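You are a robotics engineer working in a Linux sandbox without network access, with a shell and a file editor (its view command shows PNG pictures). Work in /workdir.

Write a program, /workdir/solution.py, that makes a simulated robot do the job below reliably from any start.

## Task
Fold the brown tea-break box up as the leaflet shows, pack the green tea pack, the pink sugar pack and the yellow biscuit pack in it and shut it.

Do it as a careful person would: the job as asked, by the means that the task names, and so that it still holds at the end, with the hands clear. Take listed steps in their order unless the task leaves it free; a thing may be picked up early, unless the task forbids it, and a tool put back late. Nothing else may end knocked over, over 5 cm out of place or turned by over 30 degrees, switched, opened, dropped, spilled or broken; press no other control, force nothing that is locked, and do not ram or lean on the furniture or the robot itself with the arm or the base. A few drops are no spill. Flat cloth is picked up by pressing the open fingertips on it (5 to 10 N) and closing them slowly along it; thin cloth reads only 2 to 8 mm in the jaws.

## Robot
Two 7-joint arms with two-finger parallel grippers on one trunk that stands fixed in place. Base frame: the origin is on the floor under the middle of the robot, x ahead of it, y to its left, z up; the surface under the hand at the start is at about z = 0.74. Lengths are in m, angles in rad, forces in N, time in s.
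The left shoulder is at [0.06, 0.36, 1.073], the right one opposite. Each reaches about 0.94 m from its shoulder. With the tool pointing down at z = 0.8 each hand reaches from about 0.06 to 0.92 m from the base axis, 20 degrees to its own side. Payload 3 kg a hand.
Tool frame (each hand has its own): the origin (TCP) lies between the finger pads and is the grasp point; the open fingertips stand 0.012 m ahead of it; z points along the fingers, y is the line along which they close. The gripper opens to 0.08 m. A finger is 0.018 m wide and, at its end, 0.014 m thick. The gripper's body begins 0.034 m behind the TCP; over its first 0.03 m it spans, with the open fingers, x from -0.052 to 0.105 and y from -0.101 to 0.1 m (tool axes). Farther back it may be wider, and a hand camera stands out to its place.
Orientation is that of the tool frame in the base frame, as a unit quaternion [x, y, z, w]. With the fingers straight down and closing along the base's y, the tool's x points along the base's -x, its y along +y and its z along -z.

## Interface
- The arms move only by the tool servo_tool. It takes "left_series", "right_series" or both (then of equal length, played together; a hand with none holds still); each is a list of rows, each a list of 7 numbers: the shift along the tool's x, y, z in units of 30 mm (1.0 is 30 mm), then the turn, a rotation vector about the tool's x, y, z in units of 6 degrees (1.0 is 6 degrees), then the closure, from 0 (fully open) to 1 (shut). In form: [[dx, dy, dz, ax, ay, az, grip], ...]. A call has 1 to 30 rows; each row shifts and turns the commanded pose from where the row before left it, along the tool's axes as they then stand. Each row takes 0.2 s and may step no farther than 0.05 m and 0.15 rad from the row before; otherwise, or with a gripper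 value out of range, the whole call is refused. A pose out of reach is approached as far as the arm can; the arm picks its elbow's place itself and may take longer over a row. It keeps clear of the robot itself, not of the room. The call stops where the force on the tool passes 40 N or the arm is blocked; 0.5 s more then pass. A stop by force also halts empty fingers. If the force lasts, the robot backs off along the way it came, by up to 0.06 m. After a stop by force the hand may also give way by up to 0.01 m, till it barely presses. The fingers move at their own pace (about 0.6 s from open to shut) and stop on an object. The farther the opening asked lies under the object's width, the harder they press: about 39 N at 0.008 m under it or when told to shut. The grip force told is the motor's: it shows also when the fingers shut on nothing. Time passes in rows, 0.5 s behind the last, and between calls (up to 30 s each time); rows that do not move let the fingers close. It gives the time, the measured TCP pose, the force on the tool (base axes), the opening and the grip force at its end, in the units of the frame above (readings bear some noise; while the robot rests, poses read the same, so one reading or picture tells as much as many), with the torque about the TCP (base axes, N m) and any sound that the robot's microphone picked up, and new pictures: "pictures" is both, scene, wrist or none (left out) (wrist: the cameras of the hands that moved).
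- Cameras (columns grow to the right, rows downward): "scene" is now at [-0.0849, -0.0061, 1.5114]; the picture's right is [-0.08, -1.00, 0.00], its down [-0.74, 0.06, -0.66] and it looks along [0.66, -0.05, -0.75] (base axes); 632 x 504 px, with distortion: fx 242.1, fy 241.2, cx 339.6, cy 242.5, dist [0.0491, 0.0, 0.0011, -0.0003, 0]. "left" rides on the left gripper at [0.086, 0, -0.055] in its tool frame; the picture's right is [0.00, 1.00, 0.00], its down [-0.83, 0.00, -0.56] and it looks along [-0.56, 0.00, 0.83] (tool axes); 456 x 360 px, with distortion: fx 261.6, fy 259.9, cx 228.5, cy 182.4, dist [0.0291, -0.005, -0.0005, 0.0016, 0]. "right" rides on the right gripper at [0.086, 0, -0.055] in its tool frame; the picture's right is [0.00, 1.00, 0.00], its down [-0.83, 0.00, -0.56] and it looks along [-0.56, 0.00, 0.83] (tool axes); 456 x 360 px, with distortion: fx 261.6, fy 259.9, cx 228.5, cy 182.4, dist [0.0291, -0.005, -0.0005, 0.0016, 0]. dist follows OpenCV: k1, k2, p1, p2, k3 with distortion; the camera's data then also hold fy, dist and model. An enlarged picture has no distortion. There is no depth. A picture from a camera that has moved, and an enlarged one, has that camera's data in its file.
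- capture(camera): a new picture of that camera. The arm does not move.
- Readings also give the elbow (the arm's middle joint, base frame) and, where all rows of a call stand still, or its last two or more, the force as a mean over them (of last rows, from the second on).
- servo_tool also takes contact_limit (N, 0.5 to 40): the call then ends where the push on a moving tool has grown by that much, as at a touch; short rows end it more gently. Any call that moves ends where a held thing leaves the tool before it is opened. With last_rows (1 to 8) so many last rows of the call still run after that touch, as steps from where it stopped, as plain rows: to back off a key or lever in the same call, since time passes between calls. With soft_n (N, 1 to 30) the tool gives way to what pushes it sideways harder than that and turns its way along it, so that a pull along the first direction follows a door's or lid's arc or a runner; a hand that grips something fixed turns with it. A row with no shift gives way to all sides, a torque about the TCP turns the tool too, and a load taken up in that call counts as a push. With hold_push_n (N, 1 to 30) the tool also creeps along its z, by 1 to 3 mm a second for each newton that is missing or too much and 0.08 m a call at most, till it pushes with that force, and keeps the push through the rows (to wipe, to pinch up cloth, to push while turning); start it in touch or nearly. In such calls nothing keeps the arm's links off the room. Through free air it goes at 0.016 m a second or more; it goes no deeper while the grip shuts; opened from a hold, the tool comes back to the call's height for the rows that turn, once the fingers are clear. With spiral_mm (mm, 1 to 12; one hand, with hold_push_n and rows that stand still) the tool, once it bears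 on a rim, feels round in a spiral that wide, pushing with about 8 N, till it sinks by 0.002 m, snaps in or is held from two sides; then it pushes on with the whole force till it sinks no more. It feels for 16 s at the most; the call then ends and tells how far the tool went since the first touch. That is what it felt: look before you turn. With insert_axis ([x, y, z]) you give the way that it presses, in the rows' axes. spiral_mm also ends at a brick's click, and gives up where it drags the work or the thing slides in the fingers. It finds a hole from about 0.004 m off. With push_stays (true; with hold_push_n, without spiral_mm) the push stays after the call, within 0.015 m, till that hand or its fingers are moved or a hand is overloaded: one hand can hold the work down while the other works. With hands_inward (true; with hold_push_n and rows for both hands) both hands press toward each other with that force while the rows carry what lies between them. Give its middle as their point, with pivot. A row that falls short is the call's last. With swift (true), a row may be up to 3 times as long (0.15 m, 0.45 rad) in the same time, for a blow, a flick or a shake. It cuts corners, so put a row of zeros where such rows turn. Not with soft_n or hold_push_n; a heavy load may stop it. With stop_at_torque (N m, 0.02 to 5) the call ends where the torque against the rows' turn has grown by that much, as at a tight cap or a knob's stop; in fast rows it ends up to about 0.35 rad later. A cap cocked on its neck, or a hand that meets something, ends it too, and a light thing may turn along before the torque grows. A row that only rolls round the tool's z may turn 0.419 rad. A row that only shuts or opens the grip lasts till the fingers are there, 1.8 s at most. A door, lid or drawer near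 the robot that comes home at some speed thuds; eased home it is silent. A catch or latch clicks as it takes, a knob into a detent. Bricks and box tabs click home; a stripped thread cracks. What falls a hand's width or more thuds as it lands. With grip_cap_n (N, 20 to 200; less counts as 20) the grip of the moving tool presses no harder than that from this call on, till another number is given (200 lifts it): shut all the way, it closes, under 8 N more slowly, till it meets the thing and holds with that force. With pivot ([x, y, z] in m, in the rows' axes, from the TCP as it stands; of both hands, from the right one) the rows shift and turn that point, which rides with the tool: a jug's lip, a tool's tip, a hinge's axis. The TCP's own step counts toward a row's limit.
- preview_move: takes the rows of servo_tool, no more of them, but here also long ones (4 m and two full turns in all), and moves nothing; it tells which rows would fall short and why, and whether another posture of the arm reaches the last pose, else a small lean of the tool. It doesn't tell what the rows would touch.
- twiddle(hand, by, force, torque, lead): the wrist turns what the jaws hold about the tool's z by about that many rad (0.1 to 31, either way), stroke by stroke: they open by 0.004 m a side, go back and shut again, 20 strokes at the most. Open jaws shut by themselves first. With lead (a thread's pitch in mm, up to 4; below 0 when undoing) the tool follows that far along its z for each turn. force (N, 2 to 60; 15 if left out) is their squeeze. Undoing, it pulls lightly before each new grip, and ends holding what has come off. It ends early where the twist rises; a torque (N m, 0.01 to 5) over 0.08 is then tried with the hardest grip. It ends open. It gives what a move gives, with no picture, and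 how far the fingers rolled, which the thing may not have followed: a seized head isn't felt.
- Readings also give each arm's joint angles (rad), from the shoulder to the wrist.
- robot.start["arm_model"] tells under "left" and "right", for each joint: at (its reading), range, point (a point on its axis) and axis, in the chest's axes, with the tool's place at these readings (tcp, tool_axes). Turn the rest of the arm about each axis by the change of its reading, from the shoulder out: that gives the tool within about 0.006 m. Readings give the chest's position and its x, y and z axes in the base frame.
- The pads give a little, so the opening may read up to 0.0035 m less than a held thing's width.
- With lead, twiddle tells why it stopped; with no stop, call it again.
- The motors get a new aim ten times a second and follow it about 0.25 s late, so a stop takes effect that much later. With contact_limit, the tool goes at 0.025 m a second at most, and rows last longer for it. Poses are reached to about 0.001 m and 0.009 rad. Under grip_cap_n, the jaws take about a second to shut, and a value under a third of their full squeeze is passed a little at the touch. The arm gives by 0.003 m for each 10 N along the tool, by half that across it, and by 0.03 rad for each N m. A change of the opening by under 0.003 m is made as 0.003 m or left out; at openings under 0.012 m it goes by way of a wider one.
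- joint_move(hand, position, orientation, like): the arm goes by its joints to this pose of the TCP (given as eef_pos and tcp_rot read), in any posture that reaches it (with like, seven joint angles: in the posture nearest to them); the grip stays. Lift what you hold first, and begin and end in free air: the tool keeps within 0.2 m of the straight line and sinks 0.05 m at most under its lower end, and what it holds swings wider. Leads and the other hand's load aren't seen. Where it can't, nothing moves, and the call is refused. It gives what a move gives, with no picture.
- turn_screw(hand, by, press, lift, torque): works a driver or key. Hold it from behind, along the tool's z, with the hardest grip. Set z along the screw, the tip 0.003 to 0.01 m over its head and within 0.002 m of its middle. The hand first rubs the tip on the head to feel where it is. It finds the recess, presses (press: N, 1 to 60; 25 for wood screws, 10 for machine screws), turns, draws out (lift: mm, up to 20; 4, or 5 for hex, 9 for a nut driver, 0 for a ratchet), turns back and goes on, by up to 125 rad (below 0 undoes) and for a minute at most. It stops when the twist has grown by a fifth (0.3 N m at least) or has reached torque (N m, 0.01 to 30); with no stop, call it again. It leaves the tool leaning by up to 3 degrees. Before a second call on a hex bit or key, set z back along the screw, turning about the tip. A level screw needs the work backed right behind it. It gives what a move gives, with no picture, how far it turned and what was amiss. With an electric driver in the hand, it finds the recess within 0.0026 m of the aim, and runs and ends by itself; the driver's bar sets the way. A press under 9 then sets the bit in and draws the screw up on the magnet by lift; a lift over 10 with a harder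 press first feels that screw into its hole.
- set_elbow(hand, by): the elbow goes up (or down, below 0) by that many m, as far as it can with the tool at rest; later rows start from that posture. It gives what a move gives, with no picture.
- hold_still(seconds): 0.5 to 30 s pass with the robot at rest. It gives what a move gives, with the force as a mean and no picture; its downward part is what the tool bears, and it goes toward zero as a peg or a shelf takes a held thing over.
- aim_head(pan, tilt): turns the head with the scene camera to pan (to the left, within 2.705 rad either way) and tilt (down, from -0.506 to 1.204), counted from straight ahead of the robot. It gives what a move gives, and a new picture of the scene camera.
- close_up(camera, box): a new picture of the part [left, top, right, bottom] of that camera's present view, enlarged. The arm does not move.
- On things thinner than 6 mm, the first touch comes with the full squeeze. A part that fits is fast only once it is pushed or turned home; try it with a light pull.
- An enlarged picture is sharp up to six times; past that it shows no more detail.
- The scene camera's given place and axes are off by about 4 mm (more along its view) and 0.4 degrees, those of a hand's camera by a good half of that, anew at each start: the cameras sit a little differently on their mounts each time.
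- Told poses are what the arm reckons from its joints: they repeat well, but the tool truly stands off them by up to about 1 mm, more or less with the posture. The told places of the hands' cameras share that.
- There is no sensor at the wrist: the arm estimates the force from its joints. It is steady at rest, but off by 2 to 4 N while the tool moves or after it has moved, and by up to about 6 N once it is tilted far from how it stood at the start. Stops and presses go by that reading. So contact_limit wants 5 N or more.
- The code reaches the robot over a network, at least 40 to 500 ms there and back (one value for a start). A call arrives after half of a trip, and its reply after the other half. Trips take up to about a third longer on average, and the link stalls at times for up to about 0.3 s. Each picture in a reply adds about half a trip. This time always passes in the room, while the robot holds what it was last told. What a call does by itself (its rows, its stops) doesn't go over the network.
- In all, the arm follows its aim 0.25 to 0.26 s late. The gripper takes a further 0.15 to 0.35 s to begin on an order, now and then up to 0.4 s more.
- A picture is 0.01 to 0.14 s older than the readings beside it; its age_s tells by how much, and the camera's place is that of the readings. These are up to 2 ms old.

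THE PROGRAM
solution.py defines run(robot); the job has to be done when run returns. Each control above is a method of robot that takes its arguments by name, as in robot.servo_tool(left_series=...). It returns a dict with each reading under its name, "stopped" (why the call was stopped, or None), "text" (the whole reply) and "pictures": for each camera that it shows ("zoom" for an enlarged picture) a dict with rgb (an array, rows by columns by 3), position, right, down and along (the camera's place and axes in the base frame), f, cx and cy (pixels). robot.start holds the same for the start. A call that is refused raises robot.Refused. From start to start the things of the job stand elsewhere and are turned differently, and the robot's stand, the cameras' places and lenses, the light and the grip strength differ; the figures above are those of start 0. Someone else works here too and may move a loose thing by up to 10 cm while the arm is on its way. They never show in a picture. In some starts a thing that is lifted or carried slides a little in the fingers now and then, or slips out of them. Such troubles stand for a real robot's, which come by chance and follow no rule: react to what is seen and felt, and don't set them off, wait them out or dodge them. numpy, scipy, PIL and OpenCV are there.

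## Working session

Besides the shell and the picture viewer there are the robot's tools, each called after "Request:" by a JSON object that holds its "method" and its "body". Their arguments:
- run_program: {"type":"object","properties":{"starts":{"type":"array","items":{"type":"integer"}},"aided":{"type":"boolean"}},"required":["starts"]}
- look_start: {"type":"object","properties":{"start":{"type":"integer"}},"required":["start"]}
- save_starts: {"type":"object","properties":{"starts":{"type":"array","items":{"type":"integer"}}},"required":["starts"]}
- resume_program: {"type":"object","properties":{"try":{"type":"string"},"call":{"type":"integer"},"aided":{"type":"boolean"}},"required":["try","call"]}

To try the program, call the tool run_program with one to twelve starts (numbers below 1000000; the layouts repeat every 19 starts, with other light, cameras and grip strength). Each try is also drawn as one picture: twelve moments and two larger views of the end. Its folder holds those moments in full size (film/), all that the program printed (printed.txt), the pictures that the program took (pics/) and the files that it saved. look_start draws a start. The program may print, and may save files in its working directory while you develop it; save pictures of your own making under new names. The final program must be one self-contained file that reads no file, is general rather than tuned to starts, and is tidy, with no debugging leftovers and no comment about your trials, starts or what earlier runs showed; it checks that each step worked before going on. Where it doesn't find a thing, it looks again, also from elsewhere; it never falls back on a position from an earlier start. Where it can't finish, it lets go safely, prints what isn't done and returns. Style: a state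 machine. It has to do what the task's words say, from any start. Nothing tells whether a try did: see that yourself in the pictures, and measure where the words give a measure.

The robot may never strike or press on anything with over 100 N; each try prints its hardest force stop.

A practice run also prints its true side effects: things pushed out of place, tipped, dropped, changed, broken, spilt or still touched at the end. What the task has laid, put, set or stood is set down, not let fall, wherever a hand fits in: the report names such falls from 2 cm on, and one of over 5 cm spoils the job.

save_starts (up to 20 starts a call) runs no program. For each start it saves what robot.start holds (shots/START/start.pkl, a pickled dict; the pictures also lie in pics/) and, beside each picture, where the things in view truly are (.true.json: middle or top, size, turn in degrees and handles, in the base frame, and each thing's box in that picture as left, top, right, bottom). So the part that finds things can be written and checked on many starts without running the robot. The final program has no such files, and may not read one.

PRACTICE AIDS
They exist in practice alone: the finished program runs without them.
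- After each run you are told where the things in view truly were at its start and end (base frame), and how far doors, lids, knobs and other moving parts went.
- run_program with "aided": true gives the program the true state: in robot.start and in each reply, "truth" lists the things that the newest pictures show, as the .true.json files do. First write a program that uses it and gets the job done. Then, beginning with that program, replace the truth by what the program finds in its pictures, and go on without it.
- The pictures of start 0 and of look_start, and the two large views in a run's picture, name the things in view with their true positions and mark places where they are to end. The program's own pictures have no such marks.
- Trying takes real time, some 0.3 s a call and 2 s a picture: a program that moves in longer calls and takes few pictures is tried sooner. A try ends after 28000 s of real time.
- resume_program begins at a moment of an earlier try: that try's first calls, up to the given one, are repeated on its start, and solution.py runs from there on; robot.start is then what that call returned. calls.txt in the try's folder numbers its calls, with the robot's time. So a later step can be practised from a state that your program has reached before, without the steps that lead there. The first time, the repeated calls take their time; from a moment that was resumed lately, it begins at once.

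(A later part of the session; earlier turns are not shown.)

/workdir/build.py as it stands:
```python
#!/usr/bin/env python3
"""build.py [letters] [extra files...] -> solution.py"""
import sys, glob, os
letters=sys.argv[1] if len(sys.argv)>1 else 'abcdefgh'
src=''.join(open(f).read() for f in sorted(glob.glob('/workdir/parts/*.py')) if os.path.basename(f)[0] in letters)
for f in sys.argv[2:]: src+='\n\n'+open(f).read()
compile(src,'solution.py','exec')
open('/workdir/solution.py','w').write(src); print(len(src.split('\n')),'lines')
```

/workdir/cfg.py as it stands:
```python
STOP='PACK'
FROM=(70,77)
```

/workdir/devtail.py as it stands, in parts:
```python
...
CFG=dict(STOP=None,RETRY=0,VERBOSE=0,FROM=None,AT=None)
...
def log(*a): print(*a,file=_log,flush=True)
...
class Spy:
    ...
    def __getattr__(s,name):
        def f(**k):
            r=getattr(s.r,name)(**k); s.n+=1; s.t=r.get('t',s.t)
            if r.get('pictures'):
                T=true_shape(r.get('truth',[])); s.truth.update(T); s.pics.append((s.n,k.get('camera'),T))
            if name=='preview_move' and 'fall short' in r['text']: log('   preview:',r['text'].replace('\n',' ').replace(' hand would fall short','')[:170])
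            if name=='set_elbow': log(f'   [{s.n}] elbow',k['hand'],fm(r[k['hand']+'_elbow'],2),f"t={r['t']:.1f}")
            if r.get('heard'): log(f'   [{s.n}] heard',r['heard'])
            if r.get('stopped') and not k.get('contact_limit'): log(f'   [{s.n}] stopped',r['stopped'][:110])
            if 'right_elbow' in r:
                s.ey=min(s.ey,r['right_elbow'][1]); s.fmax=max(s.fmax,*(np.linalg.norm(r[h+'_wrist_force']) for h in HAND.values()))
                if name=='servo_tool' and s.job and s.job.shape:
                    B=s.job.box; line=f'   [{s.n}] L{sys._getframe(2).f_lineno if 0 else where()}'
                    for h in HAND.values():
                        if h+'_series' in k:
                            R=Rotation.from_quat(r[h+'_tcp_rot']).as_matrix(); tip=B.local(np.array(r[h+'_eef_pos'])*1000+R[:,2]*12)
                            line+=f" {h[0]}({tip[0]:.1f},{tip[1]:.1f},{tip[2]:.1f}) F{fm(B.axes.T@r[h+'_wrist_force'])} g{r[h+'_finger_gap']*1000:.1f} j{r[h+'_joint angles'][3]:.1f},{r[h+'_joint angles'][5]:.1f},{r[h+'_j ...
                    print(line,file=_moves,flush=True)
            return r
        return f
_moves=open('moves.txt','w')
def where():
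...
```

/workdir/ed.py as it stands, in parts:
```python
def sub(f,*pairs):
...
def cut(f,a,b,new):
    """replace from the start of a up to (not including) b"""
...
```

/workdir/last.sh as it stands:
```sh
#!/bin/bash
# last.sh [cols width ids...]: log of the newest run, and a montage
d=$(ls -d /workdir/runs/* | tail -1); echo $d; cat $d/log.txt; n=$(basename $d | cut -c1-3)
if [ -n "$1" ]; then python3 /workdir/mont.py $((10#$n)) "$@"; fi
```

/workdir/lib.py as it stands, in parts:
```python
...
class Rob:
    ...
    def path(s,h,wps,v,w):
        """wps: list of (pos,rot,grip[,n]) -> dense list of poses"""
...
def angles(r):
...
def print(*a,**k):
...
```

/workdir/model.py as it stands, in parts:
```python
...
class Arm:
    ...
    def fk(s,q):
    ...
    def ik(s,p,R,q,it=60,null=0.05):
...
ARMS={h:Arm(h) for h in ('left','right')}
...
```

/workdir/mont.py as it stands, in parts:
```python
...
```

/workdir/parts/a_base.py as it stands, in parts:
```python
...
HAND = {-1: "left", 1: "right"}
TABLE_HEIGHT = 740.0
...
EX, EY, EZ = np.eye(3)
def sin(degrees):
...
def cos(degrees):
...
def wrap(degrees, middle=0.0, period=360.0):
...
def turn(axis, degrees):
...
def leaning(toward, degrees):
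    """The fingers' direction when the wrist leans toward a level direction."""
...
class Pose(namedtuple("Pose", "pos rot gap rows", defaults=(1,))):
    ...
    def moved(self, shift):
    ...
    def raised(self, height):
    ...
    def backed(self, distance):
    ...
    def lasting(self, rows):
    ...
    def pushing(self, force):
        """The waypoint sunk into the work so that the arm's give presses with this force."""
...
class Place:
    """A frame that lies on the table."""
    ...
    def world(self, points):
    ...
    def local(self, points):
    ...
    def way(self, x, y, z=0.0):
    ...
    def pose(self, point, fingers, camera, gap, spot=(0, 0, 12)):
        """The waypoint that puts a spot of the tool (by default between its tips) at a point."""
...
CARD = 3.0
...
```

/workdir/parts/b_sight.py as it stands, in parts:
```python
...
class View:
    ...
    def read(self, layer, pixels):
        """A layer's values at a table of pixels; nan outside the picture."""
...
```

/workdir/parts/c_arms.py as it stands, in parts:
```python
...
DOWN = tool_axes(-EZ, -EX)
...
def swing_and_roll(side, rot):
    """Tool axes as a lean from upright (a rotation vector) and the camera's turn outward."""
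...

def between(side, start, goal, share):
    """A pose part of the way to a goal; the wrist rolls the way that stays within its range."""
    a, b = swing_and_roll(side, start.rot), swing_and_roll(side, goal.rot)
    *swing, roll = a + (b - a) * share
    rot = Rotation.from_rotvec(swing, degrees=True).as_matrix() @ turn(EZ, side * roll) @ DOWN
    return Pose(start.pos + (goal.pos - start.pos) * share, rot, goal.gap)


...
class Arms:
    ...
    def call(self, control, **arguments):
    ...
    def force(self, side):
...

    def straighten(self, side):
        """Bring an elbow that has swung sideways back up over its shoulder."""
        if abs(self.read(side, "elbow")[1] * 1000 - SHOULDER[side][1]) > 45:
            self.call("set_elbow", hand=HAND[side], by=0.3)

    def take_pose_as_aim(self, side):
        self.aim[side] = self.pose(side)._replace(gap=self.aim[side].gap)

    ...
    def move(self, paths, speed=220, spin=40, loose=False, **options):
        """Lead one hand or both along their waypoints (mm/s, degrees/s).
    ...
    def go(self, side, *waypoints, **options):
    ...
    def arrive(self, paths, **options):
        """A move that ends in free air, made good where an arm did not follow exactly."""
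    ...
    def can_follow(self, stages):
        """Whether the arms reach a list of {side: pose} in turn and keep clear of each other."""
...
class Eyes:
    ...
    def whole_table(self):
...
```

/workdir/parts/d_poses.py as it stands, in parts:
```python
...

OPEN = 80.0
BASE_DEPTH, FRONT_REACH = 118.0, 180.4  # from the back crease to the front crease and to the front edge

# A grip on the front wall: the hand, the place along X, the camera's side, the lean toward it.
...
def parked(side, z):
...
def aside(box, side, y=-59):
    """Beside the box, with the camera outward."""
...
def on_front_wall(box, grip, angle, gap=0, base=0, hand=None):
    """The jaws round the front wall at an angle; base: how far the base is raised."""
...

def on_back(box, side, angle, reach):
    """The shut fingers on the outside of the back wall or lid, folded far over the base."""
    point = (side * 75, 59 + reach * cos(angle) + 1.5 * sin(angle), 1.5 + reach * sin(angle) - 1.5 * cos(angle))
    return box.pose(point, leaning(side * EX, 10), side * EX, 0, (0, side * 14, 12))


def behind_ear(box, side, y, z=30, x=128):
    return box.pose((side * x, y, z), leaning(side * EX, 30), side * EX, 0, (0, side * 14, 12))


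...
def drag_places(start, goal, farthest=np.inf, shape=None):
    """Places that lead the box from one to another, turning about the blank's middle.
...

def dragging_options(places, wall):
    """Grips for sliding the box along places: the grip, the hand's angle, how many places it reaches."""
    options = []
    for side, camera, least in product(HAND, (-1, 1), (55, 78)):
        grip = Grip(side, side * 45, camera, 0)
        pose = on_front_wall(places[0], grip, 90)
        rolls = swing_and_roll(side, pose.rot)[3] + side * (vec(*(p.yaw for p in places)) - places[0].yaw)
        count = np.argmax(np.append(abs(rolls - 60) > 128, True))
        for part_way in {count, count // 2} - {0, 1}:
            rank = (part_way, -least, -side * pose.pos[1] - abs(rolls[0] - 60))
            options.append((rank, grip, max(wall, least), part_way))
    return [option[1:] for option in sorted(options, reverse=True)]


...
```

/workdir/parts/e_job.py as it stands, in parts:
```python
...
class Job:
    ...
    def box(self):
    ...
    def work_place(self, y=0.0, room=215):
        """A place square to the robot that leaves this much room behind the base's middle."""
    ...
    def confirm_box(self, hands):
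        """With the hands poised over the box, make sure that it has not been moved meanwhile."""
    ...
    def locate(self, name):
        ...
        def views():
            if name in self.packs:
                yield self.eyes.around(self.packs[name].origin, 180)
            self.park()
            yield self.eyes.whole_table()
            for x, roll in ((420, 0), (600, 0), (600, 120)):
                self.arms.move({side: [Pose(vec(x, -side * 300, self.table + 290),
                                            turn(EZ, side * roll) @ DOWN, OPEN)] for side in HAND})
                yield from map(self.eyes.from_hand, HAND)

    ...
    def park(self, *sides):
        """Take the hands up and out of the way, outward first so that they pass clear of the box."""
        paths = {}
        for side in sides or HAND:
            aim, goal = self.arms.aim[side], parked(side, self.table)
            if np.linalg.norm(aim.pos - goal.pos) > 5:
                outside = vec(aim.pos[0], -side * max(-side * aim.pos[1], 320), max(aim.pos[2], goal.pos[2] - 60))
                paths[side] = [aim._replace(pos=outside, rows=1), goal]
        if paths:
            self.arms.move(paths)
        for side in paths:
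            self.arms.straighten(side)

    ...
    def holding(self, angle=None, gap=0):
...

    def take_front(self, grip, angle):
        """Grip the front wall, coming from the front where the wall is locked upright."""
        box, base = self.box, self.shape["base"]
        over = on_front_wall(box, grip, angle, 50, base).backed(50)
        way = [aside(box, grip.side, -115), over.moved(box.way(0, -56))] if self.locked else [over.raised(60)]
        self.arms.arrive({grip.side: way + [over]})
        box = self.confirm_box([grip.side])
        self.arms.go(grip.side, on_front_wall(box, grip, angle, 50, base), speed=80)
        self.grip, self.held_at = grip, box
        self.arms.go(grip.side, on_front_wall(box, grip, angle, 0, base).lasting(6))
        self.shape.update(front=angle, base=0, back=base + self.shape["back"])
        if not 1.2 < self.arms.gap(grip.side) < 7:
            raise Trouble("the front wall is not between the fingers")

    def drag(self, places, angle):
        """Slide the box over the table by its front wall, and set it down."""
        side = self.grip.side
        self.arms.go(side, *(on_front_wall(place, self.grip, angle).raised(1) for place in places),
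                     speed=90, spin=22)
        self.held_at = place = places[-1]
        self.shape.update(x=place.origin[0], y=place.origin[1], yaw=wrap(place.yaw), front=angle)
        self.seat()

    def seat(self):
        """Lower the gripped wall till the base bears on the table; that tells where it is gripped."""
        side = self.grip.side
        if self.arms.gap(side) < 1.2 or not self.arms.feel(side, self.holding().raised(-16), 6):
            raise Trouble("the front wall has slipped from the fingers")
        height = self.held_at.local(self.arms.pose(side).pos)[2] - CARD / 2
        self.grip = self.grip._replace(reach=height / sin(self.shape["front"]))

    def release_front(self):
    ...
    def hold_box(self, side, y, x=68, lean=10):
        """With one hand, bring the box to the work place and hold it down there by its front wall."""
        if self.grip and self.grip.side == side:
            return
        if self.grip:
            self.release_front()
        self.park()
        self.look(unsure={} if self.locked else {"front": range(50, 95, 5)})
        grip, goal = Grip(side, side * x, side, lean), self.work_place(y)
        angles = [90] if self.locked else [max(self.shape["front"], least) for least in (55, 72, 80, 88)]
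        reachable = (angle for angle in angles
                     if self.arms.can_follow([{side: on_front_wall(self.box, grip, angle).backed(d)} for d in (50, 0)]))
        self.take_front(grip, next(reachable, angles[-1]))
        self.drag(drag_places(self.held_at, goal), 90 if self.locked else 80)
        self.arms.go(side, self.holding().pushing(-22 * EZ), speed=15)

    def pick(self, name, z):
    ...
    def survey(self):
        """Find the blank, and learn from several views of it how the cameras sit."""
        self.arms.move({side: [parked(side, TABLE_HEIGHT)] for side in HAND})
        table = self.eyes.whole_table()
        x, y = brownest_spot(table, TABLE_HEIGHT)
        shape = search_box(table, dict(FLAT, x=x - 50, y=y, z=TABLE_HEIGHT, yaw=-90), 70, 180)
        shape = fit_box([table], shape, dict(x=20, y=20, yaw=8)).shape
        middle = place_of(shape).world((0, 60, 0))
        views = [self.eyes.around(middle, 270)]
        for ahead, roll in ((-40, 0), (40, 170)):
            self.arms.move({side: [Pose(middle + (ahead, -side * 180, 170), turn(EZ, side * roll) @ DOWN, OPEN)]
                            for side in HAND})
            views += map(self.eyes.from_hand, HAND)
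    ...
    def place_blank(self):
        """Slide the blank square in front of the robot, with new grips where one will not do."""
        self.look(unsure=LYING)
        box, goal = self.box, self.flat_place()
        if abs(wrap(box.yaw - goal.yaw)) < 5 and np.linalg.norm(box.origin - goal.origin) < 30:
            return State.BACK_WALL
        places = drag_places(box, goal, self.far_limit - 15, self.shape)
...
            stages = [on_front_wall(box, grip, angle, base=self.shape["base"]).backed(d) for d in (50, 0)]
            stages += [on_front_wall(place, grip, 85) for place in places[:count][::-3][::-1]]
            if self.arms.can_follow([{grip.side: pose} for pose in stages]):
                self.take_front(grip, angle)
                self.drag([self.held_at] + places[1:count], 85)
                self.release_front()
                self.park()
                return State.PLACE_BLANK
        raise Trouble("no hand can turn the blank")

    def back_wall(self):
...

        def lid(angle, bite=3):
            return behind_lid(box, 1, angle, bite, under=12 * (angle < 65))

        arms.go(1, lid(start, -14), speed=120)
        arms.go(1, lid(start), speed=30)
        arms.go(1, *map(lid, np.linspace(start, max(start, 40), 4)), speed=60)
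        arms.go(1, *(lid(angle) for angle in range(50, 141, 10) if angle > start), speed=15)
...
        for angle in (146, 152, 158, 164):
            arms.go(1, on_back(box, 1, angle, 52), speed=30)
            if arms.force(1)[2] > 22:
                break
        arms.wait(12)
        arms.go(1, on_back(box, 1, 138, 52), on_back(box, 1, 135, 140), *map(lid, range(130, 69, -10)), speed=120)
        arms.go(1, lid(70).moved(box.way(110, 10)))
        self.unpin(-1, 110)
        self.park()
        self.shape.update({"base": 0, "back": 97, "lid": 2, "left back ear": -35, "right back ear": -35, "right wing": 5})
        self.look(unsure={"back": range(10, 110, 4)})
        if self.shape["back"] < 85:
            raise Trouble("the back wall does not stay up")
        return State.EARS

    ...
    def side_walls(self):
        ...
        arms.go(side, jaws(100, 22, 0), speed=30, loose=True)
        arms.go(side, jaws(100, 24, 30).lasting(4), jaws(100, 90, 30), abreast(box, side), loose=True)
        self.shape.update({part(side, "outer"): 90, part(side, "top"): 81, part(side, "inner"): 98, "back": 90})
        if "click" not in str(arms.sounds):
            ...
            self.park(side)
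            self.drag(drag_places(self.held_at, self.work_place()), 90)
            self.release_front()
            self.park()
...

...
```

View /workdir/runs/072_start1/film.png

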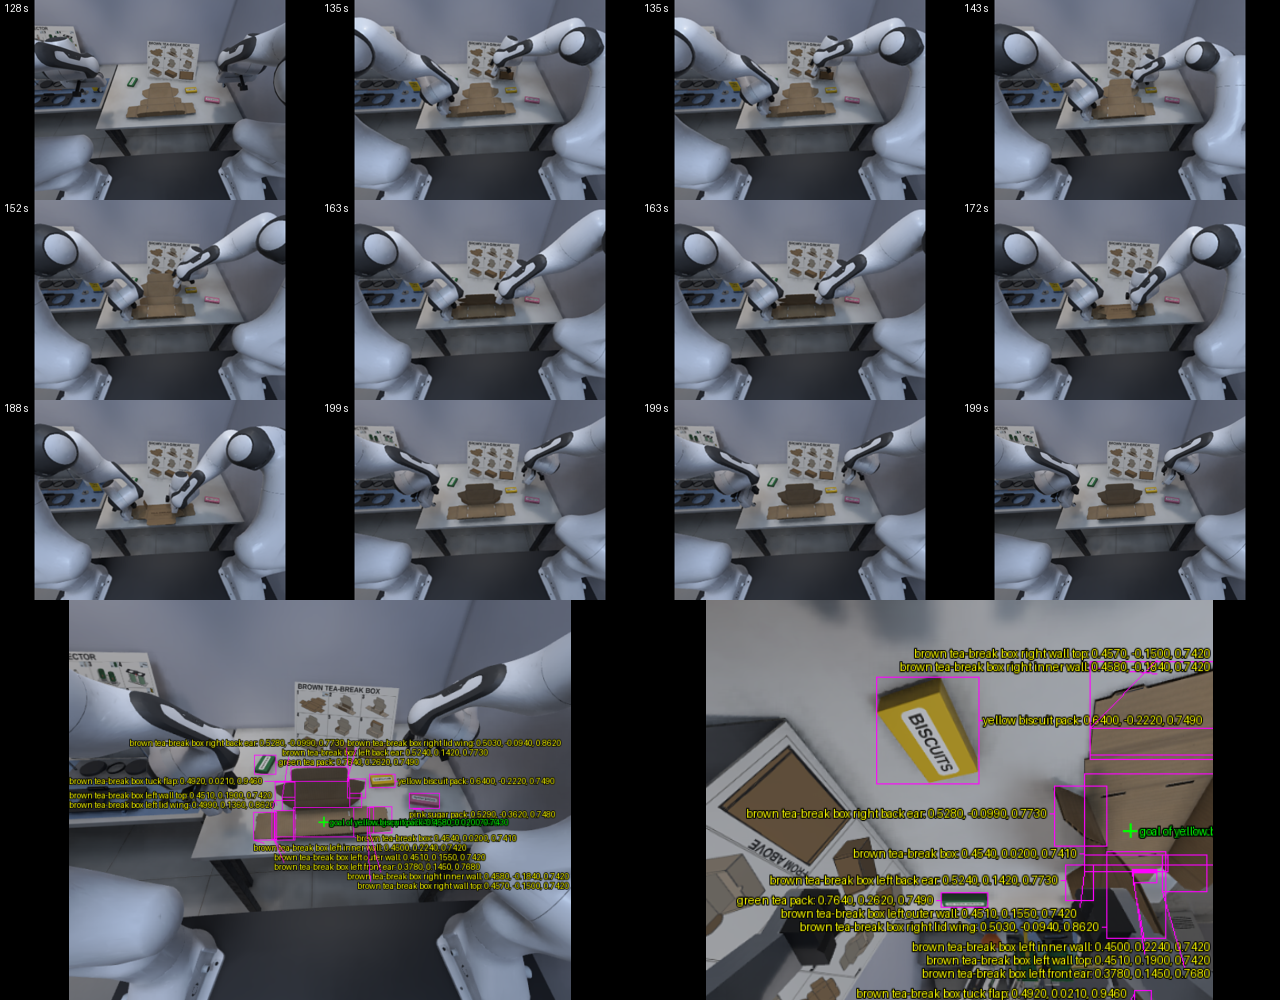

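```bash
cd /workdir; cat > t.py <<'E'
import numpy as np, model
from model import *
for h,s in (('right',1),('left',-1)):
    a=ARMS[h]
    for ey in (.30,.33):
        a.ey=-s*ey
        q,e=a.ik(np.array([.45,-s*.4,.98]),np.diag([-1.,1,-1]),a.q0,it=300); print(h,np.round(q,2),e,np.round(a.fk(q)[2][3],3))
E
python3 t.py
```

```text
right [-0.1 -0.3  0.   2.7  0.   0.8 -0.1] 0.00010333315869166579 [ 0.  -0.4  1.4]
right [-0.1 -0.3 -0.   2.7 -0.   0.8 -0.1] 3.031569774354651e-05 [ 0.  -0.4  1.4]
left [-0.1 -0.3 -0.   2.7 -0.   0.8 -0.1] 0.00013573889682460722 [0.  0.4 1.4]
left [-0.  -0.3 -0.1  2.7 -0.   0.8 -0.1] 5.353952873234474e-05 [0.  0.4 1.4]
```

```bash
cd /workdir; cat > t.py <<'E'
import numpy as np, model
from model import *
np.set_printoptions(precision=3)
for h,s in (('right',1),('left',-1)):
    a=ARMS[h]; print(a.lim.T)
    for ey in (.30,.33):
        a.ey=-s*ey
        q,e=a.ik(np.array([.45,-s*.4,.98]),np.diag([-1.,1,-1]),a.q0,it=60)
        for k in range(30): q,e=a.ik(np.array([.45,-s*.4,.98]),np.diag([-1.,1,-1]),q+1e-3,it=60)
        print(h,q,e,a.fk(q)[2][3])
E
python3 t.py
```

```text
[[-2.862 -1.728 -2.862  0.105 -2.862 -0.576 -3.648]
 [ 2.862  1.728  2.862  3.037  2.862  3.124  2.077]]
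right [-0.583 -0.38   0.497  2.683  0.246  0.811 -0.287] 5.758729052370319e-06 [ 0.04  -0.3    1.393]
right [-0.343 -0.347  0.249  2.687  0.118  0.795 -0.191] 5.92606685753389e-06 [ 0.036 -0.33   1.397]
[[-2.862 -1.728 -2.862  0.105 -2.862 -0.576 -3.648]
 [ 2.862  1.728  2.862  3.037  2.862  3.124  2.077]]
left [-0.583 -0.38   0.497  2.683  0.246  0.811 -0.287] 5.764667745191254e-06 [0.04  0.3   1.393]
left [-0.344 -0.348  0.25   2.687  0.118  0.795 -0.191] 5.931419383369848e-06 [0.036 0.33  1.397]
```

```bash
cd /workdir; python3 - <<'E'
from ed import *
cut('c','    def straighten(self, side):','    def take_pose_as_aim','''    def take_posture(self, side, joints):
        """Swing the elbow, with the hand in free air, to where it stands at these joint angles."""
        if np.abs(self.read(side, "joint angles") - joints).max() > 0.2:
            aim = self.aim[side]
            self.call("joint_move", hand=HAND[side], position=list(aim.pos / 1000),
                      orientation=list(Rotation.from_matrix(aim.rot).as_quat()), like=list(joints))

''')
sub('c',('''def between(side''','''def upright(side, pose):
    return pose._replace(rot=turn(EZ, side * swing_and_roll(side, pose.rot)[3]) @ DOWN, rows=1)


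def between(side'''))
sub('d',('''OPEN = 80.0
''','''OPEN = 80.0
PARKED_JOINTS = (-0.45, -0.36, 0.36, 2.69, 0.18, 0.8, -0.23)  # the elbow up and a little inward
'''))
sub('e',('''paths[side] = [aim._replace(pos=outside, rows=1), goal]''','''paths[side] = [upright(side, aim)._replace(pos=outside), goal]'''),
('''            self.arms.straighten(side)''','''            self.arms.take_posture(side, PARKED_JOINTS)'''),
('''        self.arms.move({side: [parked(side, TABLE_HEIGHT)] for side in HAND})
        table = self.eyes.whole_table()
        x, y''','''        self.park()
        table = self.eyes.whole_table()
        x, y'''),
('''        self.arms.move({side: [parked(side, TABLE_HEIGHT)] for side in HAND})
        table = self.eyes.whole_table()
        for free''','''        self.park()
        table = self.eyes.whole_table()
        for free'''),
('''        arms.go(1, lid(70).moved(box.way(110, 10)))
''','''        arms.go(1, lid(70).moved(box.way(45, 25)), upright(1, lid(70)).moved(box.way(130, 25)))
'''))
sub('devtail.py',("if name=='set_elbow': log(","if name=='joint_move' and CFG['VERBOSE']: log("))
E
printf "STOP='PACK'\nFROM=(70,77)\nVERBOSE=1\n" > cfg.py; ./build.py abcde devtail.py
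```

```text
1679 lines
```

Request:
{"method": "resume_program", "body": {"try": "070_start1", "call": 77, "aided": true}}

```text
start 1: the program ran to its end; ended at 171 s after 23 calls; force stops 1, the hardest at 40 N; side effects: tea mailer right dust is still touched; tea mailer left inner is still touched; picture: runs/073_start1/film.png
truly, at the start (base frame, m): brown tea-break box middle [0.456, 0.022, 0.741], turned -88.0 degrees; green tea pack middle [0.764, 0.262, 0.749], turned 165.0 degrees; brown tea-break box inside top [0.46, 0.022, 0.743], turned -88.0 degrees; pink sugar pack middle [0.527, -0.311, 0.748], turned -104.0 degrees; yellow biscuit pack middle [0.62, -0.225, 0.749], turned 92.0 degrees; brown tea-break box right lid wing middle [0.639, -0.088, 0.741], turned to 0.0 degrees (shut 90.0, open 0.0); brown tea-break box right inner wall middle [0.462, -0.182, 0.741], turned to 0.0 degrees (shut 90.0, open 0.0); brown tea-break box right back ear middle [0.549, -0.102, 0.741], turned to 0.0 degrees (shut 90.0, open 0.0); brown tea-break box left back ear middle [0.541, 0.15, 0.741], turned to 0.0 degrees (shut 90.0, open 0.0); brown tea-break box right wall top middle [0.461, -0.148, 0.741], turned to 0.0 degrees (shut 90.0, open 0.0); brown tea-break box left lid wing middle [0.633, 0.142, 0.741], turned to 0.0 degrees (shut 90.0, open 0.0); brown tea-break box left outer wall middle [0.452, 0.157, 0.741], turned to -0.0 degrees (shut 90.0, open 0.0); brown tea-break box left wall top middle [0.451, 0.191, 0.741], turned to 0.0 degrees (shut 90.0, open 0.0); brown tea-break box back wall middle [0.547, 0.024, 0.741], turned to -0.0 degrees (shut 90.0, open 0.0); brown tea-break box right outer wall middle [0.46, -0.113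, 0.741], turned to -0.0 degrees (shut 90.0, open 0.0); brown tea-break box left inner wall middle [0.45, 0.226, 0.741], turned to 0.0 degrees (shut 90.0, open 0.0)
truly, at the end (base frame, m): brown tea-break box middle [0.464, 0.03, 0.741], turned -88.0 degrees; green tea pack middle [0.764, 0.262, 0.749], turned 165.0 degrees; brown tea-break box inside top [0.468, 0.031, 0.743], turned -88.0 degrees; pink sugar pack middle [0.529, -0.362, 0.748], turned -104.0 degrees; brown tea-break box left inner wall middle [0.456, 0.234, 0.741], turned to 0.2 degrees (shut 90.0, open 0.0); brown tea-break box left wall top middle [0.457, 0.2, 0.742], turned to -0.3 degrees (shut 90.0, open 0.0); brown tea-break box right lid wing middle [0.432, -0.086, 0.815], turned to 4.4 degrees (shut 90.0, open 0.0); brown tea-break box left outer wall middle [0.458, 0.165, 0.742], turned to 0.0 degrees (shut 90.0, open 0.0); brown tea-break box left back ear middle [0.497, 0.158, 0.764], turned to -5.6 degrees (shut 90.0, open 0.0); brown tea-break box right front ear middle [0.399, -0.098, 0.77], turned to -0.0 degrees (shut 90.0, open 0.0); brown tea-break box lid middle [0.429, 0.029, 0.816], turned to 7.7 degrees (shut 90.0, open 0.0); brown tea-break box left front ear middle [0.389, 0.154, 0.77], turned to 0.0 degrees (shut 90.0, open 0.0); brown tea-break box left lid wing middle [0.423, 0.144, 0.816], turned to 0.2 degrees (shut 90.0, open 0.0); brown tea-break box right back ear middle [0.507, -0.094, 0.764], turned to -5.4 degrees (shut 90.0, open 0.0); brown tea-break box right outer wall middle [0.469, -0.104, 0.742], turned to 0.1 degrees (shut 90.0, open 0.0); brown tea-break box front wall middle [0.394, 0.028, 0.771], turned to 68.8 degrees (shut 90.0, open 0.0)
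truly, parts that move: brown tea-break box right lid wing turns from 90 (shut) to 0 (open) degrees: 0 at the start, 0 to 13.6 on the way, 4.4 at the end; brown tea-break box right inner wall turns from 90 (shut) to 0 (open) degrees: 0 at the start, 0 to 0 on the way, -0 at the end; brown tea-break box right back ear turns from 90 (shut) to 0 (open) degrees: 0 at the start, -5.4 to 0 on the way, -5.4 at the end; brown tea-break box left back ear turns from 90 (shut) to 0 (open) degrees: 0 at the start, -5.6 to 0.1 on the way, -5.6 at the end; brown tea-break box right wall top turns from 90 (shut) to 0 (open) degrees: 0 at the start, 0 to 0 on the way, -0 at the end; brown tea-break box left lid wing turns from 90 (shut) to 0 (open) degrees: 0 at the start, 0 to 0.2 on the way, 0.2 at the end; brown tea-break box left outer wall turns from 90 (shut) to 0 (open) degrees: -0 at the start, -0.6 to 0.3 on the way, 0 at the end; brown tea-break box left wall top turns from 90 (shut) to 0 (open) degrees: 0 at the start, -0.6 to 0 on the way, -0.3 at the end
```

```bash
cd /workdir; ./last.sh
```

```text
/workdir/runs/073_start1
resumed /workdir/runs/070_start1/state_0077_BACK_WALL.pkl
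[77] t=128 BACK_WALL (elbow 0.00, Fmax 0)
  [78] look 2144/2160 d0.4,0.3,0.1 (455,20,-89) err(-1.4,0.2,-0.5) b=12/12 F=70/69
  [86] look 3040/3120 d0.2,0.2,0.1 (455,20,-89) err(-1.5,0.2,-0.6) b=12/12 F=70/70
   [97] stopped stopped in row 10 (left hand): the force on the tool passed its limit at 40 N (the readings are from after the
  [97] TROUBLE Stopped stopped in row 10 (left hand): the force on the tool passed its limit at 40 N (the readings are from after the stop); the commanded pose is now the me @ step:1562 back_wall:1332
    truth F=69 B=138 L=8 lBe=-6 rBe=-5 rw=4 (464,30,-88,0)
[100] t=170 END BACK_WALL real 81 (elbow -0.38, Fmax 26)
```

```bash
cd /workdir; cut -c1-170 runs/073_start1/moves.txt | sed 's/Lback_wall//' | tail -4; ls runs/073_start1/film; python3 mont.py 73 3 520 -3:; grep -n "def wall_press\|def overbend\|def press" -A22 steps.py | head -60
```

```text
   [94] :1331 r(116.5,81.7,150.9) F(2,2,8) g0.0 j2.4,0.3,-0.9 e-0.38
   [95] :1331 r(115.9,14.8,134.7) F(0,1,3) g0.0 j2.6,0.1,-0.9 e-0.37
   [96] :1331 r(116.1,-36.9,96.1) F(0,1,2) g0.0 j2.8,-0.0,-0.9 e-0.36
   [97] :1332 r(78.2,-18.6,83.5) F(-1,-0,2) g0.0 j2.5,0.3,-1.0 e-0.33
00_128s.png
01_128s.png
02_135s.png
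03_135s.png
04_143s.png
05_143s.png
06_152s.png
07_152s.png
08_163s.png
09_163s.png
10_171s.png
11_171s.png
3 (1560, 413)
14:def press(R,h,P,top=3,depth=6.5,high=70):
15-    ok(R.go(h,P(high),P(top+13))); ok(R.go(h,P(top+3),v=0.04)); ok(R.go(h,P(top-depth),v=0.012))
16-def loaded(B,wp,F):
17-    """the waypoint shifted so that the arm's give presses with F (box axes)"""
18-    Rm=wp[1]; return (wp[0]+Rm@(V(.16,.16,.3)*(Rm.T@B.R@V(*F)))/1000,)+wp[1:]
19-def pin_flap(R,B,s,h,X=222,lean=30):
20-    P=lambda z: tipat(B,(s*X,0,z),V(-s*sd(lean),0,-cd(lean)),V(s,0,0),0,ox=9)
21-    press(R,h,P); return P
22-def jaw(B,P,z,x,gap,side,depth=0):
23-    """waypoint that puts the pad of the finger lying toward side at P, depth mm above its end"""
24-    ys=np.sign(frame(z,x)[:,1]@side)
25-    return B.tool(P,z,x,G(gap),off=(0,ys*gap/2,12-depth))
26-def back(a): return V(0,sd(a),-cd(a))
27-def up(wp,d): return (wp[0]+Z*d/1000,)+wp[1:]
28-def front_wall(R,B,s,rep):
29-    """s: side of the lifting hand"""
30-    h=HAND[s]; o=HAND[-s]
31-    P=lambda z: tipat(B,(-s*20,97,z),back(-32),V(0,-1,0),0,ox=-9)
32-    def E(y,z,lean=3,gap=80,depth=0,X=45): return jaw(B,(s*X,y,z),back(lean),V(s,0,0),gap,V(0,-1,0),depth)
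33-    def A(a,b,**k): return E(59-179.5*cd(a)+b,179.5*sd(a),**k)
34-    ok(R.move(**{o:[P(70),P(16)],h:[E(-126,70),E(-126,14)]}))
35-    ok(R.move(**{o:[P(6)],h:[E(-126,4)]},v=0.04)); ok(R.move(**{o:[loaded(B,P(3),(0,-4,-28))],h:[E(-126,-0.5)]},v=0.012)); hands(R,B)
36-    f0=R.force(h); b=2.0; log=[]
```

View /tmp/m.png

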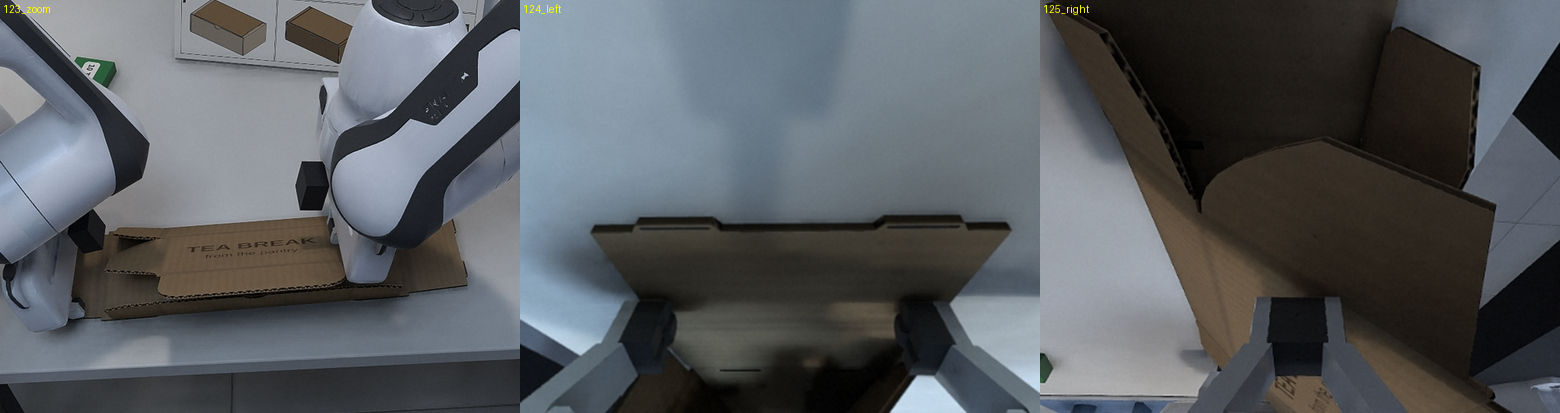

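```bash
cd /workdir; python3 - <<'E'
from ed import *
cut('d','def on_back(box','def behind_ear','''def on_back(box, side, angle, reach, x=80):
    """The shut fingers on the outside of the back wall or lid, folded far over the base.

    The hand tilts with the lid, which keeps the gripper's body above the tuck flap.
    """
    point = (side * x, 59 + reach * cos(angle) + 1.5 * sin(angle), 1.5 + reach * sin(angle) - 1.5 * cos(angle))
    return box.pose(point, turn(EX, angle - 163) @ leaning(side * EX, 16), side * EX, 0, (9, side * 14, 12))


''')
sub('e',('''        arms.go(1, on_back(box, 1, 140, 140), on_back(box, 1, 138, 52), speed=40)
''','''        arms.go(1, on_back(box, 1, 140, 145, 118), on_back(box, 1, 140, 140), on_back(box, 1, 138, 52), speed=40)
'''),
('''        arms.go(1, on_back(box, 1, 138, 52), on_back(box, 1, 135, 140), *map(lid, range(130, 69, -10)), speed=120)
''','''        arms.go(1, on_back(box, 1, 138, 52), on_back(box, 1, 135, 140), on_back(box, 1, 135, 145, 118), speed=60)
        arms.go(1, *map(lid, range(130, 69, -10)), speed=120)
'''))
E
./build.py abcde devtail.py
```

```text
1683 lines
```

Request:
{"method": "resume_program", "body": {"try": "070_start1", "call": 77, "aided": true}}

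```text
start 1: the program ran to its end; ended at 274 s after 68 calls; force stops 0; side effects: none; picture: runs/074_start1/film.png
truly, at the start (base frame, m): brown tea-break box middle [0.456, 0.022, 0.741], turned -88.0 degrees; green tea pack middle [0.764, 0.262, 0.749], turned 165.0 degrees; brown tea-break box inside top [0.46, 0.022, 0.743], turned -88.0 degrees; pink sugar pack middle [0.527, -0.311, 0.748], turned -104.0 degrees; yellow biscuit pack middle [0.62, -0.225, 0.749], turned 92.0 degrees; brown tea-break box right lid wing middle [0.639, -0.088, 0.741], turned to 0.0 degrees (shut 90.0, open 0.0); brown tea-break box right inner wall middle [0.462, -0.182, 0.741], turned to 0.0 degrees (shut 90.0, open 0.0); brown tea-break box right back ear middle [0.549, -0.102, 0.741], turned to 0.0 degrees (shut 90.0, open 0.0); brown tea-break box left back ear middle [0.541, 0.15, 0.741], turned to 0.0 degrees (shut 90.0, open 0.0); brown tea-break box right wall top middle [0.461, -0.148, 0.741], turned to 0.0 degrees (shut 90.0, open 0.0); brown tea-break box left lid wing middle [0.633, 0.142, 0.741], turned to 0.0 degrees (shut 90.0, open 0.0); brown tea-break box left outer wall middle [0.452, 0.157, 0.741], turned to -0.0 degrees (shut 90.0, open 0.0); brown tea-break box left wall top middle [0.451, 0.191, 0.741], turned to 0.0 degrees (shut 90.0, open 0.0); brown tea-break box back wall middle [0.547, 0.024, 0.741], turned to -0.0 degrees (shut 90.0, open 0.0); brown tea-break box right outer wall middle [0.46, -0.113, 0.741], turned to -0.0 degrees (shut 90.0, open 0.0); brown tea-break box left inner wall middle [0.45, 0.226, 0.741], turned to 0.0 degrees (shut 90.0, open 0.0)
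truly, at the end (base frame, m): brown tea-break box middle [0.53, 0.049, 0.741], turned -90.0 degrees; green tea pack middle [0.764, 0.262, 0.749], turned 165.0 degrees; brown tea-break box inside top [0.534, 0.049, 0.743], turned -90.0 degrees; pink sugar pack middle [0.529, -0.362, 0.748], turned -104.0 degrees; yellow biscuit pack middle [0.64, -0.222, 0.749], turned 92.0 degrees; brown tea-break box left front ear middle [0.46, 0.175, 0.77], turned to -0.0 degrees (shut 90.0, open 0.0); brown tea-break box left lid wing middle [0.605, 0.165, 0.861], turned to 0.1 degrees (shut 90.0, open 0.0); brown tea-break box left outer wall middle [0.529, 0.184, 0.742], turned to 0.4 degrees (shut 90.0, open 0.0); brown tea-break box left wall top middle [0.529, 0.219, 0.742], turned to -0.5 degrees (shut 90.0, open 0.0); brown tea-break box right inner wall middle [0.53, -0.155, 0.742], turned to 0.1 degrees (shut 90.0, open 0.0); brown tea-break box left inner wall middle [0.529, 0.253, 0.742], turned to 0.4 degrees (shut 90.0, open 0.0); brown tea-break box front wall middle [0.46, 0.049, 0.771], turned to 69.7 degrees (shut 90.0, open 0.0); brown tea-break box right wall top middle [0.53, -0.121, 0.742], turned to 1.1 degrees (shut 90.0, open 0.0); brown tea-break box left back ear middle [0.604, 0.173, 0.77], turned to -25.4 degrees (shut 90.0, open 0.0); brown tea-break box lid middle [0.606, 0.049, 0.861], turned to 0.6 degrees (shut 90.0, open 0.0); brown tea-break box right lid wing middle [0.605, -0.066, 0.862], turned to 1.4 degrees (shut 90.0, open 0.0)
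truly, parts that move: brown tea-break box right lid wing turns from 90 (shut) to 0 (open) degrees: 0 at the start, 0 to 11 on the way, 1.4 at the end; brown tea-break box right inner wall turns from 90 (shut) to 0 (open) degrees: 0 at the start, 0 to 0.1 on the way, 0.1 at the end; brown tea-break box right back ear turns from 90 (shut) to 0 (open) degrees: 0 at the start, -51.8 to 142.5 on the way, 83.1 at the end; brown tea-break box left back ear turns from 90 (shut) to 0 (open) degrees: 0 at the start, -51.8 to 0.1 on the way, -25.4 at the end; brown tea-break box right wall top turns from 90 (shut) to 0 (open) degrees: 0 at the start, 0 to 1.2 on the way, 1.1 at the end; brown tea-break box left lid wing turns from 90 (shut) to 0 (open) degrees: 0 at the start, 0 to 0.2 on the way, 0.1 at the end; brown tea-break box left outer wall turns from 90 (shut) to 0 (open) degrees: -0 at the start, -1.1 to 0.5 on the way, 0.4 at the end; brown tea-break box left wall top turns from 90 (shut) to 0 (open) degrees: 0 at the start, -0.6 to 0.1 on the way, -0.5 at the end
```

```bash
cd /workdir; ./last.sh
```

```text
/workdir/runs/074_start1
resumed /workdir/runs/070_start1/state_0077_BACK_WALL.pkl
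[77] t=128 BACK_WALL (elbow 0.00, Fmax 0)
  [78] look 2144/2160 d0.4,0.3,0.1 (455,20,-89) err(-1.4,0.2,-0.5) b=12/12 F=70/69
  [86] look 3020/3092 d0.2,0.2,0.1 (455,20,-89) err(-1.5,0.2,-0.6) b=12/12 F=70/70
  [109] look 2236/2236 d0.3,0.2,0.1 (451,20,-90) err(-0.3,0.8,0.1) F=69/70 B=93/91 lBe=-27/-26 rBe=-27
[109] t=206 EARS (elbow -0.41, Fmax 28)
  [110] look 2224/2232 d0.3,0.2,0.1 (451,20,-90) err(-0.2,0.8,0.1) F=69/70 B=93/91 lBe=-27/-26 rBe=-26
  [114] look 1948/1952 d0.4,0.3,0.1 (451,20,-90) err(0.1,0.6,0.2) F=69/69 B=93/91 lBe=-30/-26 rBe=-26
  [121] look 1672/1788 d0.3,0.3,0.1 (531,49,-90) err(0.6,0.1,0.1) F=80/80 B=89/87 lBe=-30/-26 rBe=-26
  [139] look 1860/1944 d0.4,0.2,0.1 (532,51,-89) err(0.3,0.8,-0.4) F=79/79 B=82/81 lBe=-30/-25 rBe=84 rFe=87/88
[139] t=268 EARS (elbow -0.41, Fmax 18)
  [142] TROUBLE Stopped an arm fell short by 217 mm, 91 degrees @ step:1566 ears:1358 hold_box:1115 park:1044
    truth F=70 B=82 lBe=-25 rFe=88 (530,49,-90,0)
[145] t=274 END EARS real 346 (elbow -0.33, Fmax 3)
```

```bash
cd /workdir; cut -c1-150 runs/074_start1/moves.txt | sed 's/Lback_wall//;s/Lears//' | tail -n +14; grep -n "joint_move" runs/074_start1/calls.txt
```

```text
   [97] :1335 r(71.9,36.3,32.4) F(-1,1,3) g0.0 j2.1,0.8,-1.0 e-0.38
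   [98] :1337 r(71.6,34.5,30.8) F(-1,5,5) g0.0 j2.2,0.6,-1.0 e-0.37
   [99] :1337 r(71.8,32.4,29.7) F(-2,5,12) g0.0 j2.2,0.4,-1.0 e-0.36
   [100] :1337 r(71.5,30.7,28.7) F(-0,6,17) g0.0 j2.3,0.3,-0.9 e-0.35
   [101] :1337 r(71.6,29.0,27.4) F(-1,9,21) g0.0 j2.4,0.1,-0.9 e-0.34
   [103] :1341 r(109.9,-28.2,99.2) F(-1,-0,1) g0.0 j2.3,0.8,-1.1 e-0.41
   [104] :1342 r(115.1,126.8,147.9) F(1,-0,2) g0.0 j2.3,0.3,-0.9 e-0.38
   [105] :1343 r(249.2,150.2,146.9) F(0,1,0) g0.0 j2.1,0.7,-0.8 e-0.38
   [106] :1344>unpin:1060 l(-195.5,0.6,8.4) F(0,-3,-2) g79.9 j2.6,0.1,-2.1 e0.32
   [107] :1344>unpin:1061 l(-195.5,-0.0,106.5) F(-0,-3,-0) g79.9 j2.7,0.4,-1.8 e0.33
   [108] :1345>park:1044 l(-379.5,5.2,228.6) F(0,-2,-0) g79.9 j2.7,0.8,-0.2 e0.34 r(420.2,-13.0,227.6) F(1,-1,1) g79.6 j2.7,0.8,-0.3 e-0.30
   [112] :1358>hold_box:1121>take_front:1072 l(-74.5,-89.1,78.9) F(1,-3,1) g50.0 j2.9,-0.4,-0.5 e0.21
   [115] :1358>hold_box:1121>take_front:1074 l(-66.5,-71.4,33.6) F(1,-3,0) g50.0 j2.8,-0.5,-0.3 e0.15
   [116] :1358>hold_box:1121>take_front:1076 l(-66.4,-71.4,33.5) F(1,-3,-0) g2.9 j2.8,-0.5,-0.3 e0.15
   [117] :1358>hold_box:1122>drag:1084 l(-96.6,14.2,35.9) F(2,-3,-0) g2.9 j2.2,-0.5,0.8 e0.19
   [118] :1358>hold_box:1122>drag:1088>seat:1093 l(-66.2,-64.9,34.9) F(2,-3,0) g2.9 j2.2,-0.5,0.8 e0.19
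   [119] :1358>hold_box:1123 l(-65.9,-64.7,34.9) F(1,-6,15) g2.9 j2.2,-0.5,0.8 e0.19
   [122] :1362 r(139.0,122.2,44.7) F(0,-0,0) g0.0 j1.9,0.4,-1.5 e-0.38
   [123] :1363 r(128.9,57.5,29.9) F(1,3,1) g0.0 j2.1,0.2,-1.5 e-0.39
   [125] :1365 r(174.2,79.8,44.1) F(0,-3,1) g0.0 j2.1,0.3,-1.6 e-0.41
   [126] :1366 r(215.4,-58.2,114.0) F(0,1,0) g79.9 j2.6,0.3,-1.5 e-0.35
   [127] :1368 r(229.4,-39.9,114.3) F(-1,0,1) g79.9 j2.5,0.5,0.5 e-0.33
   [128] :1372 r(184.4,-101.1,84.9) F(-0,-1,1) g79.9 j2.7,0.2,1.1 e-0.31
   [129] :1373 r(120.6,-35.5,38.9) F(1,-0,1) g79.9 j2.3,0.4,0.9 e-0.30
   [131] :1375 r(224.0,-47.7,89.7) F(0,-1,1) g79.9 j2.6,0.3,0.7 e-0.34
   [132] :1372 r(220.4,102.3,56.5) F(1,-2,1) g79.9 j2.2,-0.3,0.3 e-0.35
   [133] :1373 r(111.2,36.7,36.7) F(2,-2,2) g79.9 j2.3,-0.4,0.4 e-0.15
   [135] :1375 r(228.2,18.3,86.2) F(-1,0,1) g79.9 j2.6,-0.4,0.4 e-0.21
   [136] :1378 r(230.3,-39.8,114.3) F(-1,-0,1) g79.9 j2.5,0.5,0.2 e-0.28
   [140] :1358>hold_box:1114>release_front:1100 l(-65.9,-67.1,34.8) F(1,-1,-2) g2.9 j2.3,-0.4,0.7 e0.20
   [141] :1358>hold_box:1114>release_front:1105 l(-74.7,-76.6,143.3) F(-0,-2,-1) g39.6 j2.2,-0.6,1.3 e0.22
   [142] :1358>hold_box:1115>park:1044 l(-146.3,-76.2,151.3) F(1,-2,-2) g39.6 j2.2,-0.6,1.6 e0.29 r(301.0,-43.6,140.4) F(-0,-1,-0) g79.9 j2.6,0.5
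```

```bash
cd /workdir; python3 - <<'E'
from ed import *
sub('devtail.py',("            if r.get('pictures'):","""            if name in('servo_tool','joint_move','set_elbow','hold_still'):
                pickle.dump((s.n,name,k,{a:r[a] for a in r if a.split('_')[-1] in('joint angles','pos','rot','elbow','stopped','t')}),_trace); _trace.flush()
            if r.get('pictures'):"""),
("_moves=open('moves.txt','w')","_moves=open('moves.txt','w'); _trace=open('trace.pkl','wb')"),
("j{r[h+'_joint angles'][3]:.1f},{r[h+'_joint angles'][5]:.1f}","j{r[h+'_joint angles'][3]:.1f},{r[h+'_joint angles'][4]:.1f},{r[h+'_joint angles'][5]:.1f}"))
sub('e',('''        for angle in (146, 152, 158, 164):
            arms.go(1, on_back(box, 1, angle, 52), speed=30)
            if arms.force(1)[2] > 22:''','''        for angle in (146, 152, 158, 163, 167, 171, 175):
            arms.go(1, on_back(box, 1, angle, 55), speed=25)
            if arms.force(1)[2] > 24:'''),
('on_back(box, 1, 140, 140), on_back(box, 1, 138, 52)','on_back(box, 1, 140, 140), on_back(box, 1, 138, 55)'),
('arms.go(1, on_back(box, 1, 138, 52), on_back(box, 1, 135, 140)','arms.go(1, on_back(box, 1, 138, 55), on_back(box, 1, 135, 140)'),
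('''        if paths:
            self.arms.move(paths)
''','''        if paths and self.arms.can_follow([{side: path[i] for side, path in paths.items()} for i in (0, 1)]):
            self.arms.move(paths)
'''),
('''            self.arms.take_posture(side, PARKED_JOINTS)''','''            self.arms.take_posture(side, parked(side, self.table), PARKED_JOINTS)'''))
cut('c','    def take_posture','    def take_pose_as_aim','''    def take_posture(self, side, pose, joints):
        """Go by the joints, through free air, to a pose in a given posture, unless the arm is there."""
        if np.abs(self.read(side, "joint angles") - joints).max() > 0.15:
            self.call("joint_move", hand=HAND[side], position=list(pose.pos / 1000),
                      orientation=list(Rotation.from_matrix(pose.rot).as_quat()), like=list(joints))
            self.aim[side] = pose._replace(gap=self.aim[side].gap)

''')
cut('e','    def take_front','    def drag(','''    def take_front(self, grip):
        """Grip the front wall; closing, the jaws draw it upright and the crease slides under them."""
        def hand(gap):
            return on_front_wall(self.box, grip, self.shape["front"] + base, gap, base, hand=90)

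        side, base = grip.side, self.shape["base"]
        over = hand(50).backed(50)
        way = [aside(self.box, side, -115), over.moved(self.box.way(0, -56))] if self.locked else [over.raised(60)]
        self.arms.arrive({side: way + [over]})
        box = self.confirm_box([side])
        self.arms.go(side, hand(50), speed=80)
        self.grip, self.held_at = grip, box
        self.arms.go(side, hand(0).lasting(6))
        x, y, z = box.world((0, box.local(hand(0).pos)[1] + 59, 0))
        self.held_at = Place(x, y, box.yaw, z)
        self.shape.update(x=x, y=y, front=90, base=0, back=base + self.shape["back"])
        self.seat()

''')
cut('e','        angles = [90] if self.locked','        self.drag(drag_places(self.held_at, goal)','''        self.take_front(grip)
''')
sub('e',('''        self.drag(drag_places(self.held_at, goal), 90 if self.locked else 80)
        self.arms.go(side, self.holding().pushing(-22 * EZ), speed=15)
''','''        self.drag(drag_places(self.held_at, goal))
        self.shape["front"] = 90 if self.locked else 80
        self.arms.go(side, self.holding(), self.holding().pushing(-22 * EZ), speed=15)
'''),
('''    def drag(self, places, angle):''','''    def drag(self, places):'''),
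('on_front_wall(place, self.grip, angle).raised(1)','on_front_wall(place, self.grip, 90).raised(1)'),
('yaw=wrap(place.yaw), front=angle)','yaw=wrap(place.yaw), front=90)'),
('self.drag(drag_places(self.held_at, self.work_place()), 90)','self.drag(drag_places(self.held_at, self.work_place()))'),
('''        height = self.held_at.local(self.arms.pose(side).pos)[2] - CARD / 2
        self.grip = self.grip._replace(reach=height / sin(self.shape["front"]))
''','''        self.grip = self.grip._replace(reach=self.held_at.local(self.arms.pose(side).pos)[2] - CARD / 2)
'''),
('''        for grip, angle, count in dragging_options(places, self.shape["front"] + self.shape["base"]):
            stages = [on_front_wall(box, grip, angle, base=self.shape["base"]).backed(d) for d in (50, 0)]
            stages += [on_front_wall(place, grip, 85) for place in places[:count][::-3][::-1]]
''','''        for grip, count in dragging_options(places):
            stages = [on_front_wall(box, grip, 90).raised(75)]
            stages += [on_front_wall(place, grip, 90) for place in [box] + places[:count][::-3][::-1]]
'''),
('''                self.take_front(grip, angle)
                self.drag([self.held_at] + places[1:count], 85)
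''','''                self.take_front(grip)
                self.drag(places[1:count])
'''))
sub('d',('''def dragging_options(places, wall):
    """Grips for sliding the box along places: the grip, the hand's angle, how many places it reaches."""''','''def dragging_options(places):
    """Grips for sliding the box along places, each with the number of places that it reaches."""'''),
('for side, camera, least in product(HAND, (-1, 1), (55, 78)):','for side, camera in product(HAND, (-1, 1)):'),
('''            rank = (part_way, -least, -side * pose.pos[1] - abs(rolls[0] - 60))
            options.append((rank, grip, max(wall, least), part_way))
''','''            options.append(((part_way, -side * pose.pos[1] - abs(rolls[0] - 60)), grip, part_way))
'''))
E
grep -n "def release_front" -A12 parts/e_job.py; ./build.py abcde devtail.py
```

```text
178:    def release_front(self):
179-        side, box = self.grip.side, self.held_at
180-        self.arms.go(side, self.holding(), speed=30, loose=True)
181-        free = self.holding(gap=40).lasting(4)
182-        over = free.backed(50).lasting(1)
183-        way = [over.moved(box.way(0, -56)), aside(box, side, -115)] if self.locked else [over.raised(60)]
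184-        self.grip = None
185-        self.arms.go(side, free, over, *way, loose=True)
186-        if not self.locked:
187-            self.shape["front"] = min(self.shape["front"], 72)
188-
189-    def hold_box(self, side, y, x=68, lean=10):
190-        """With one hand, bring the box to the work place and hold it down there by its front wall."""
1685 lines
```

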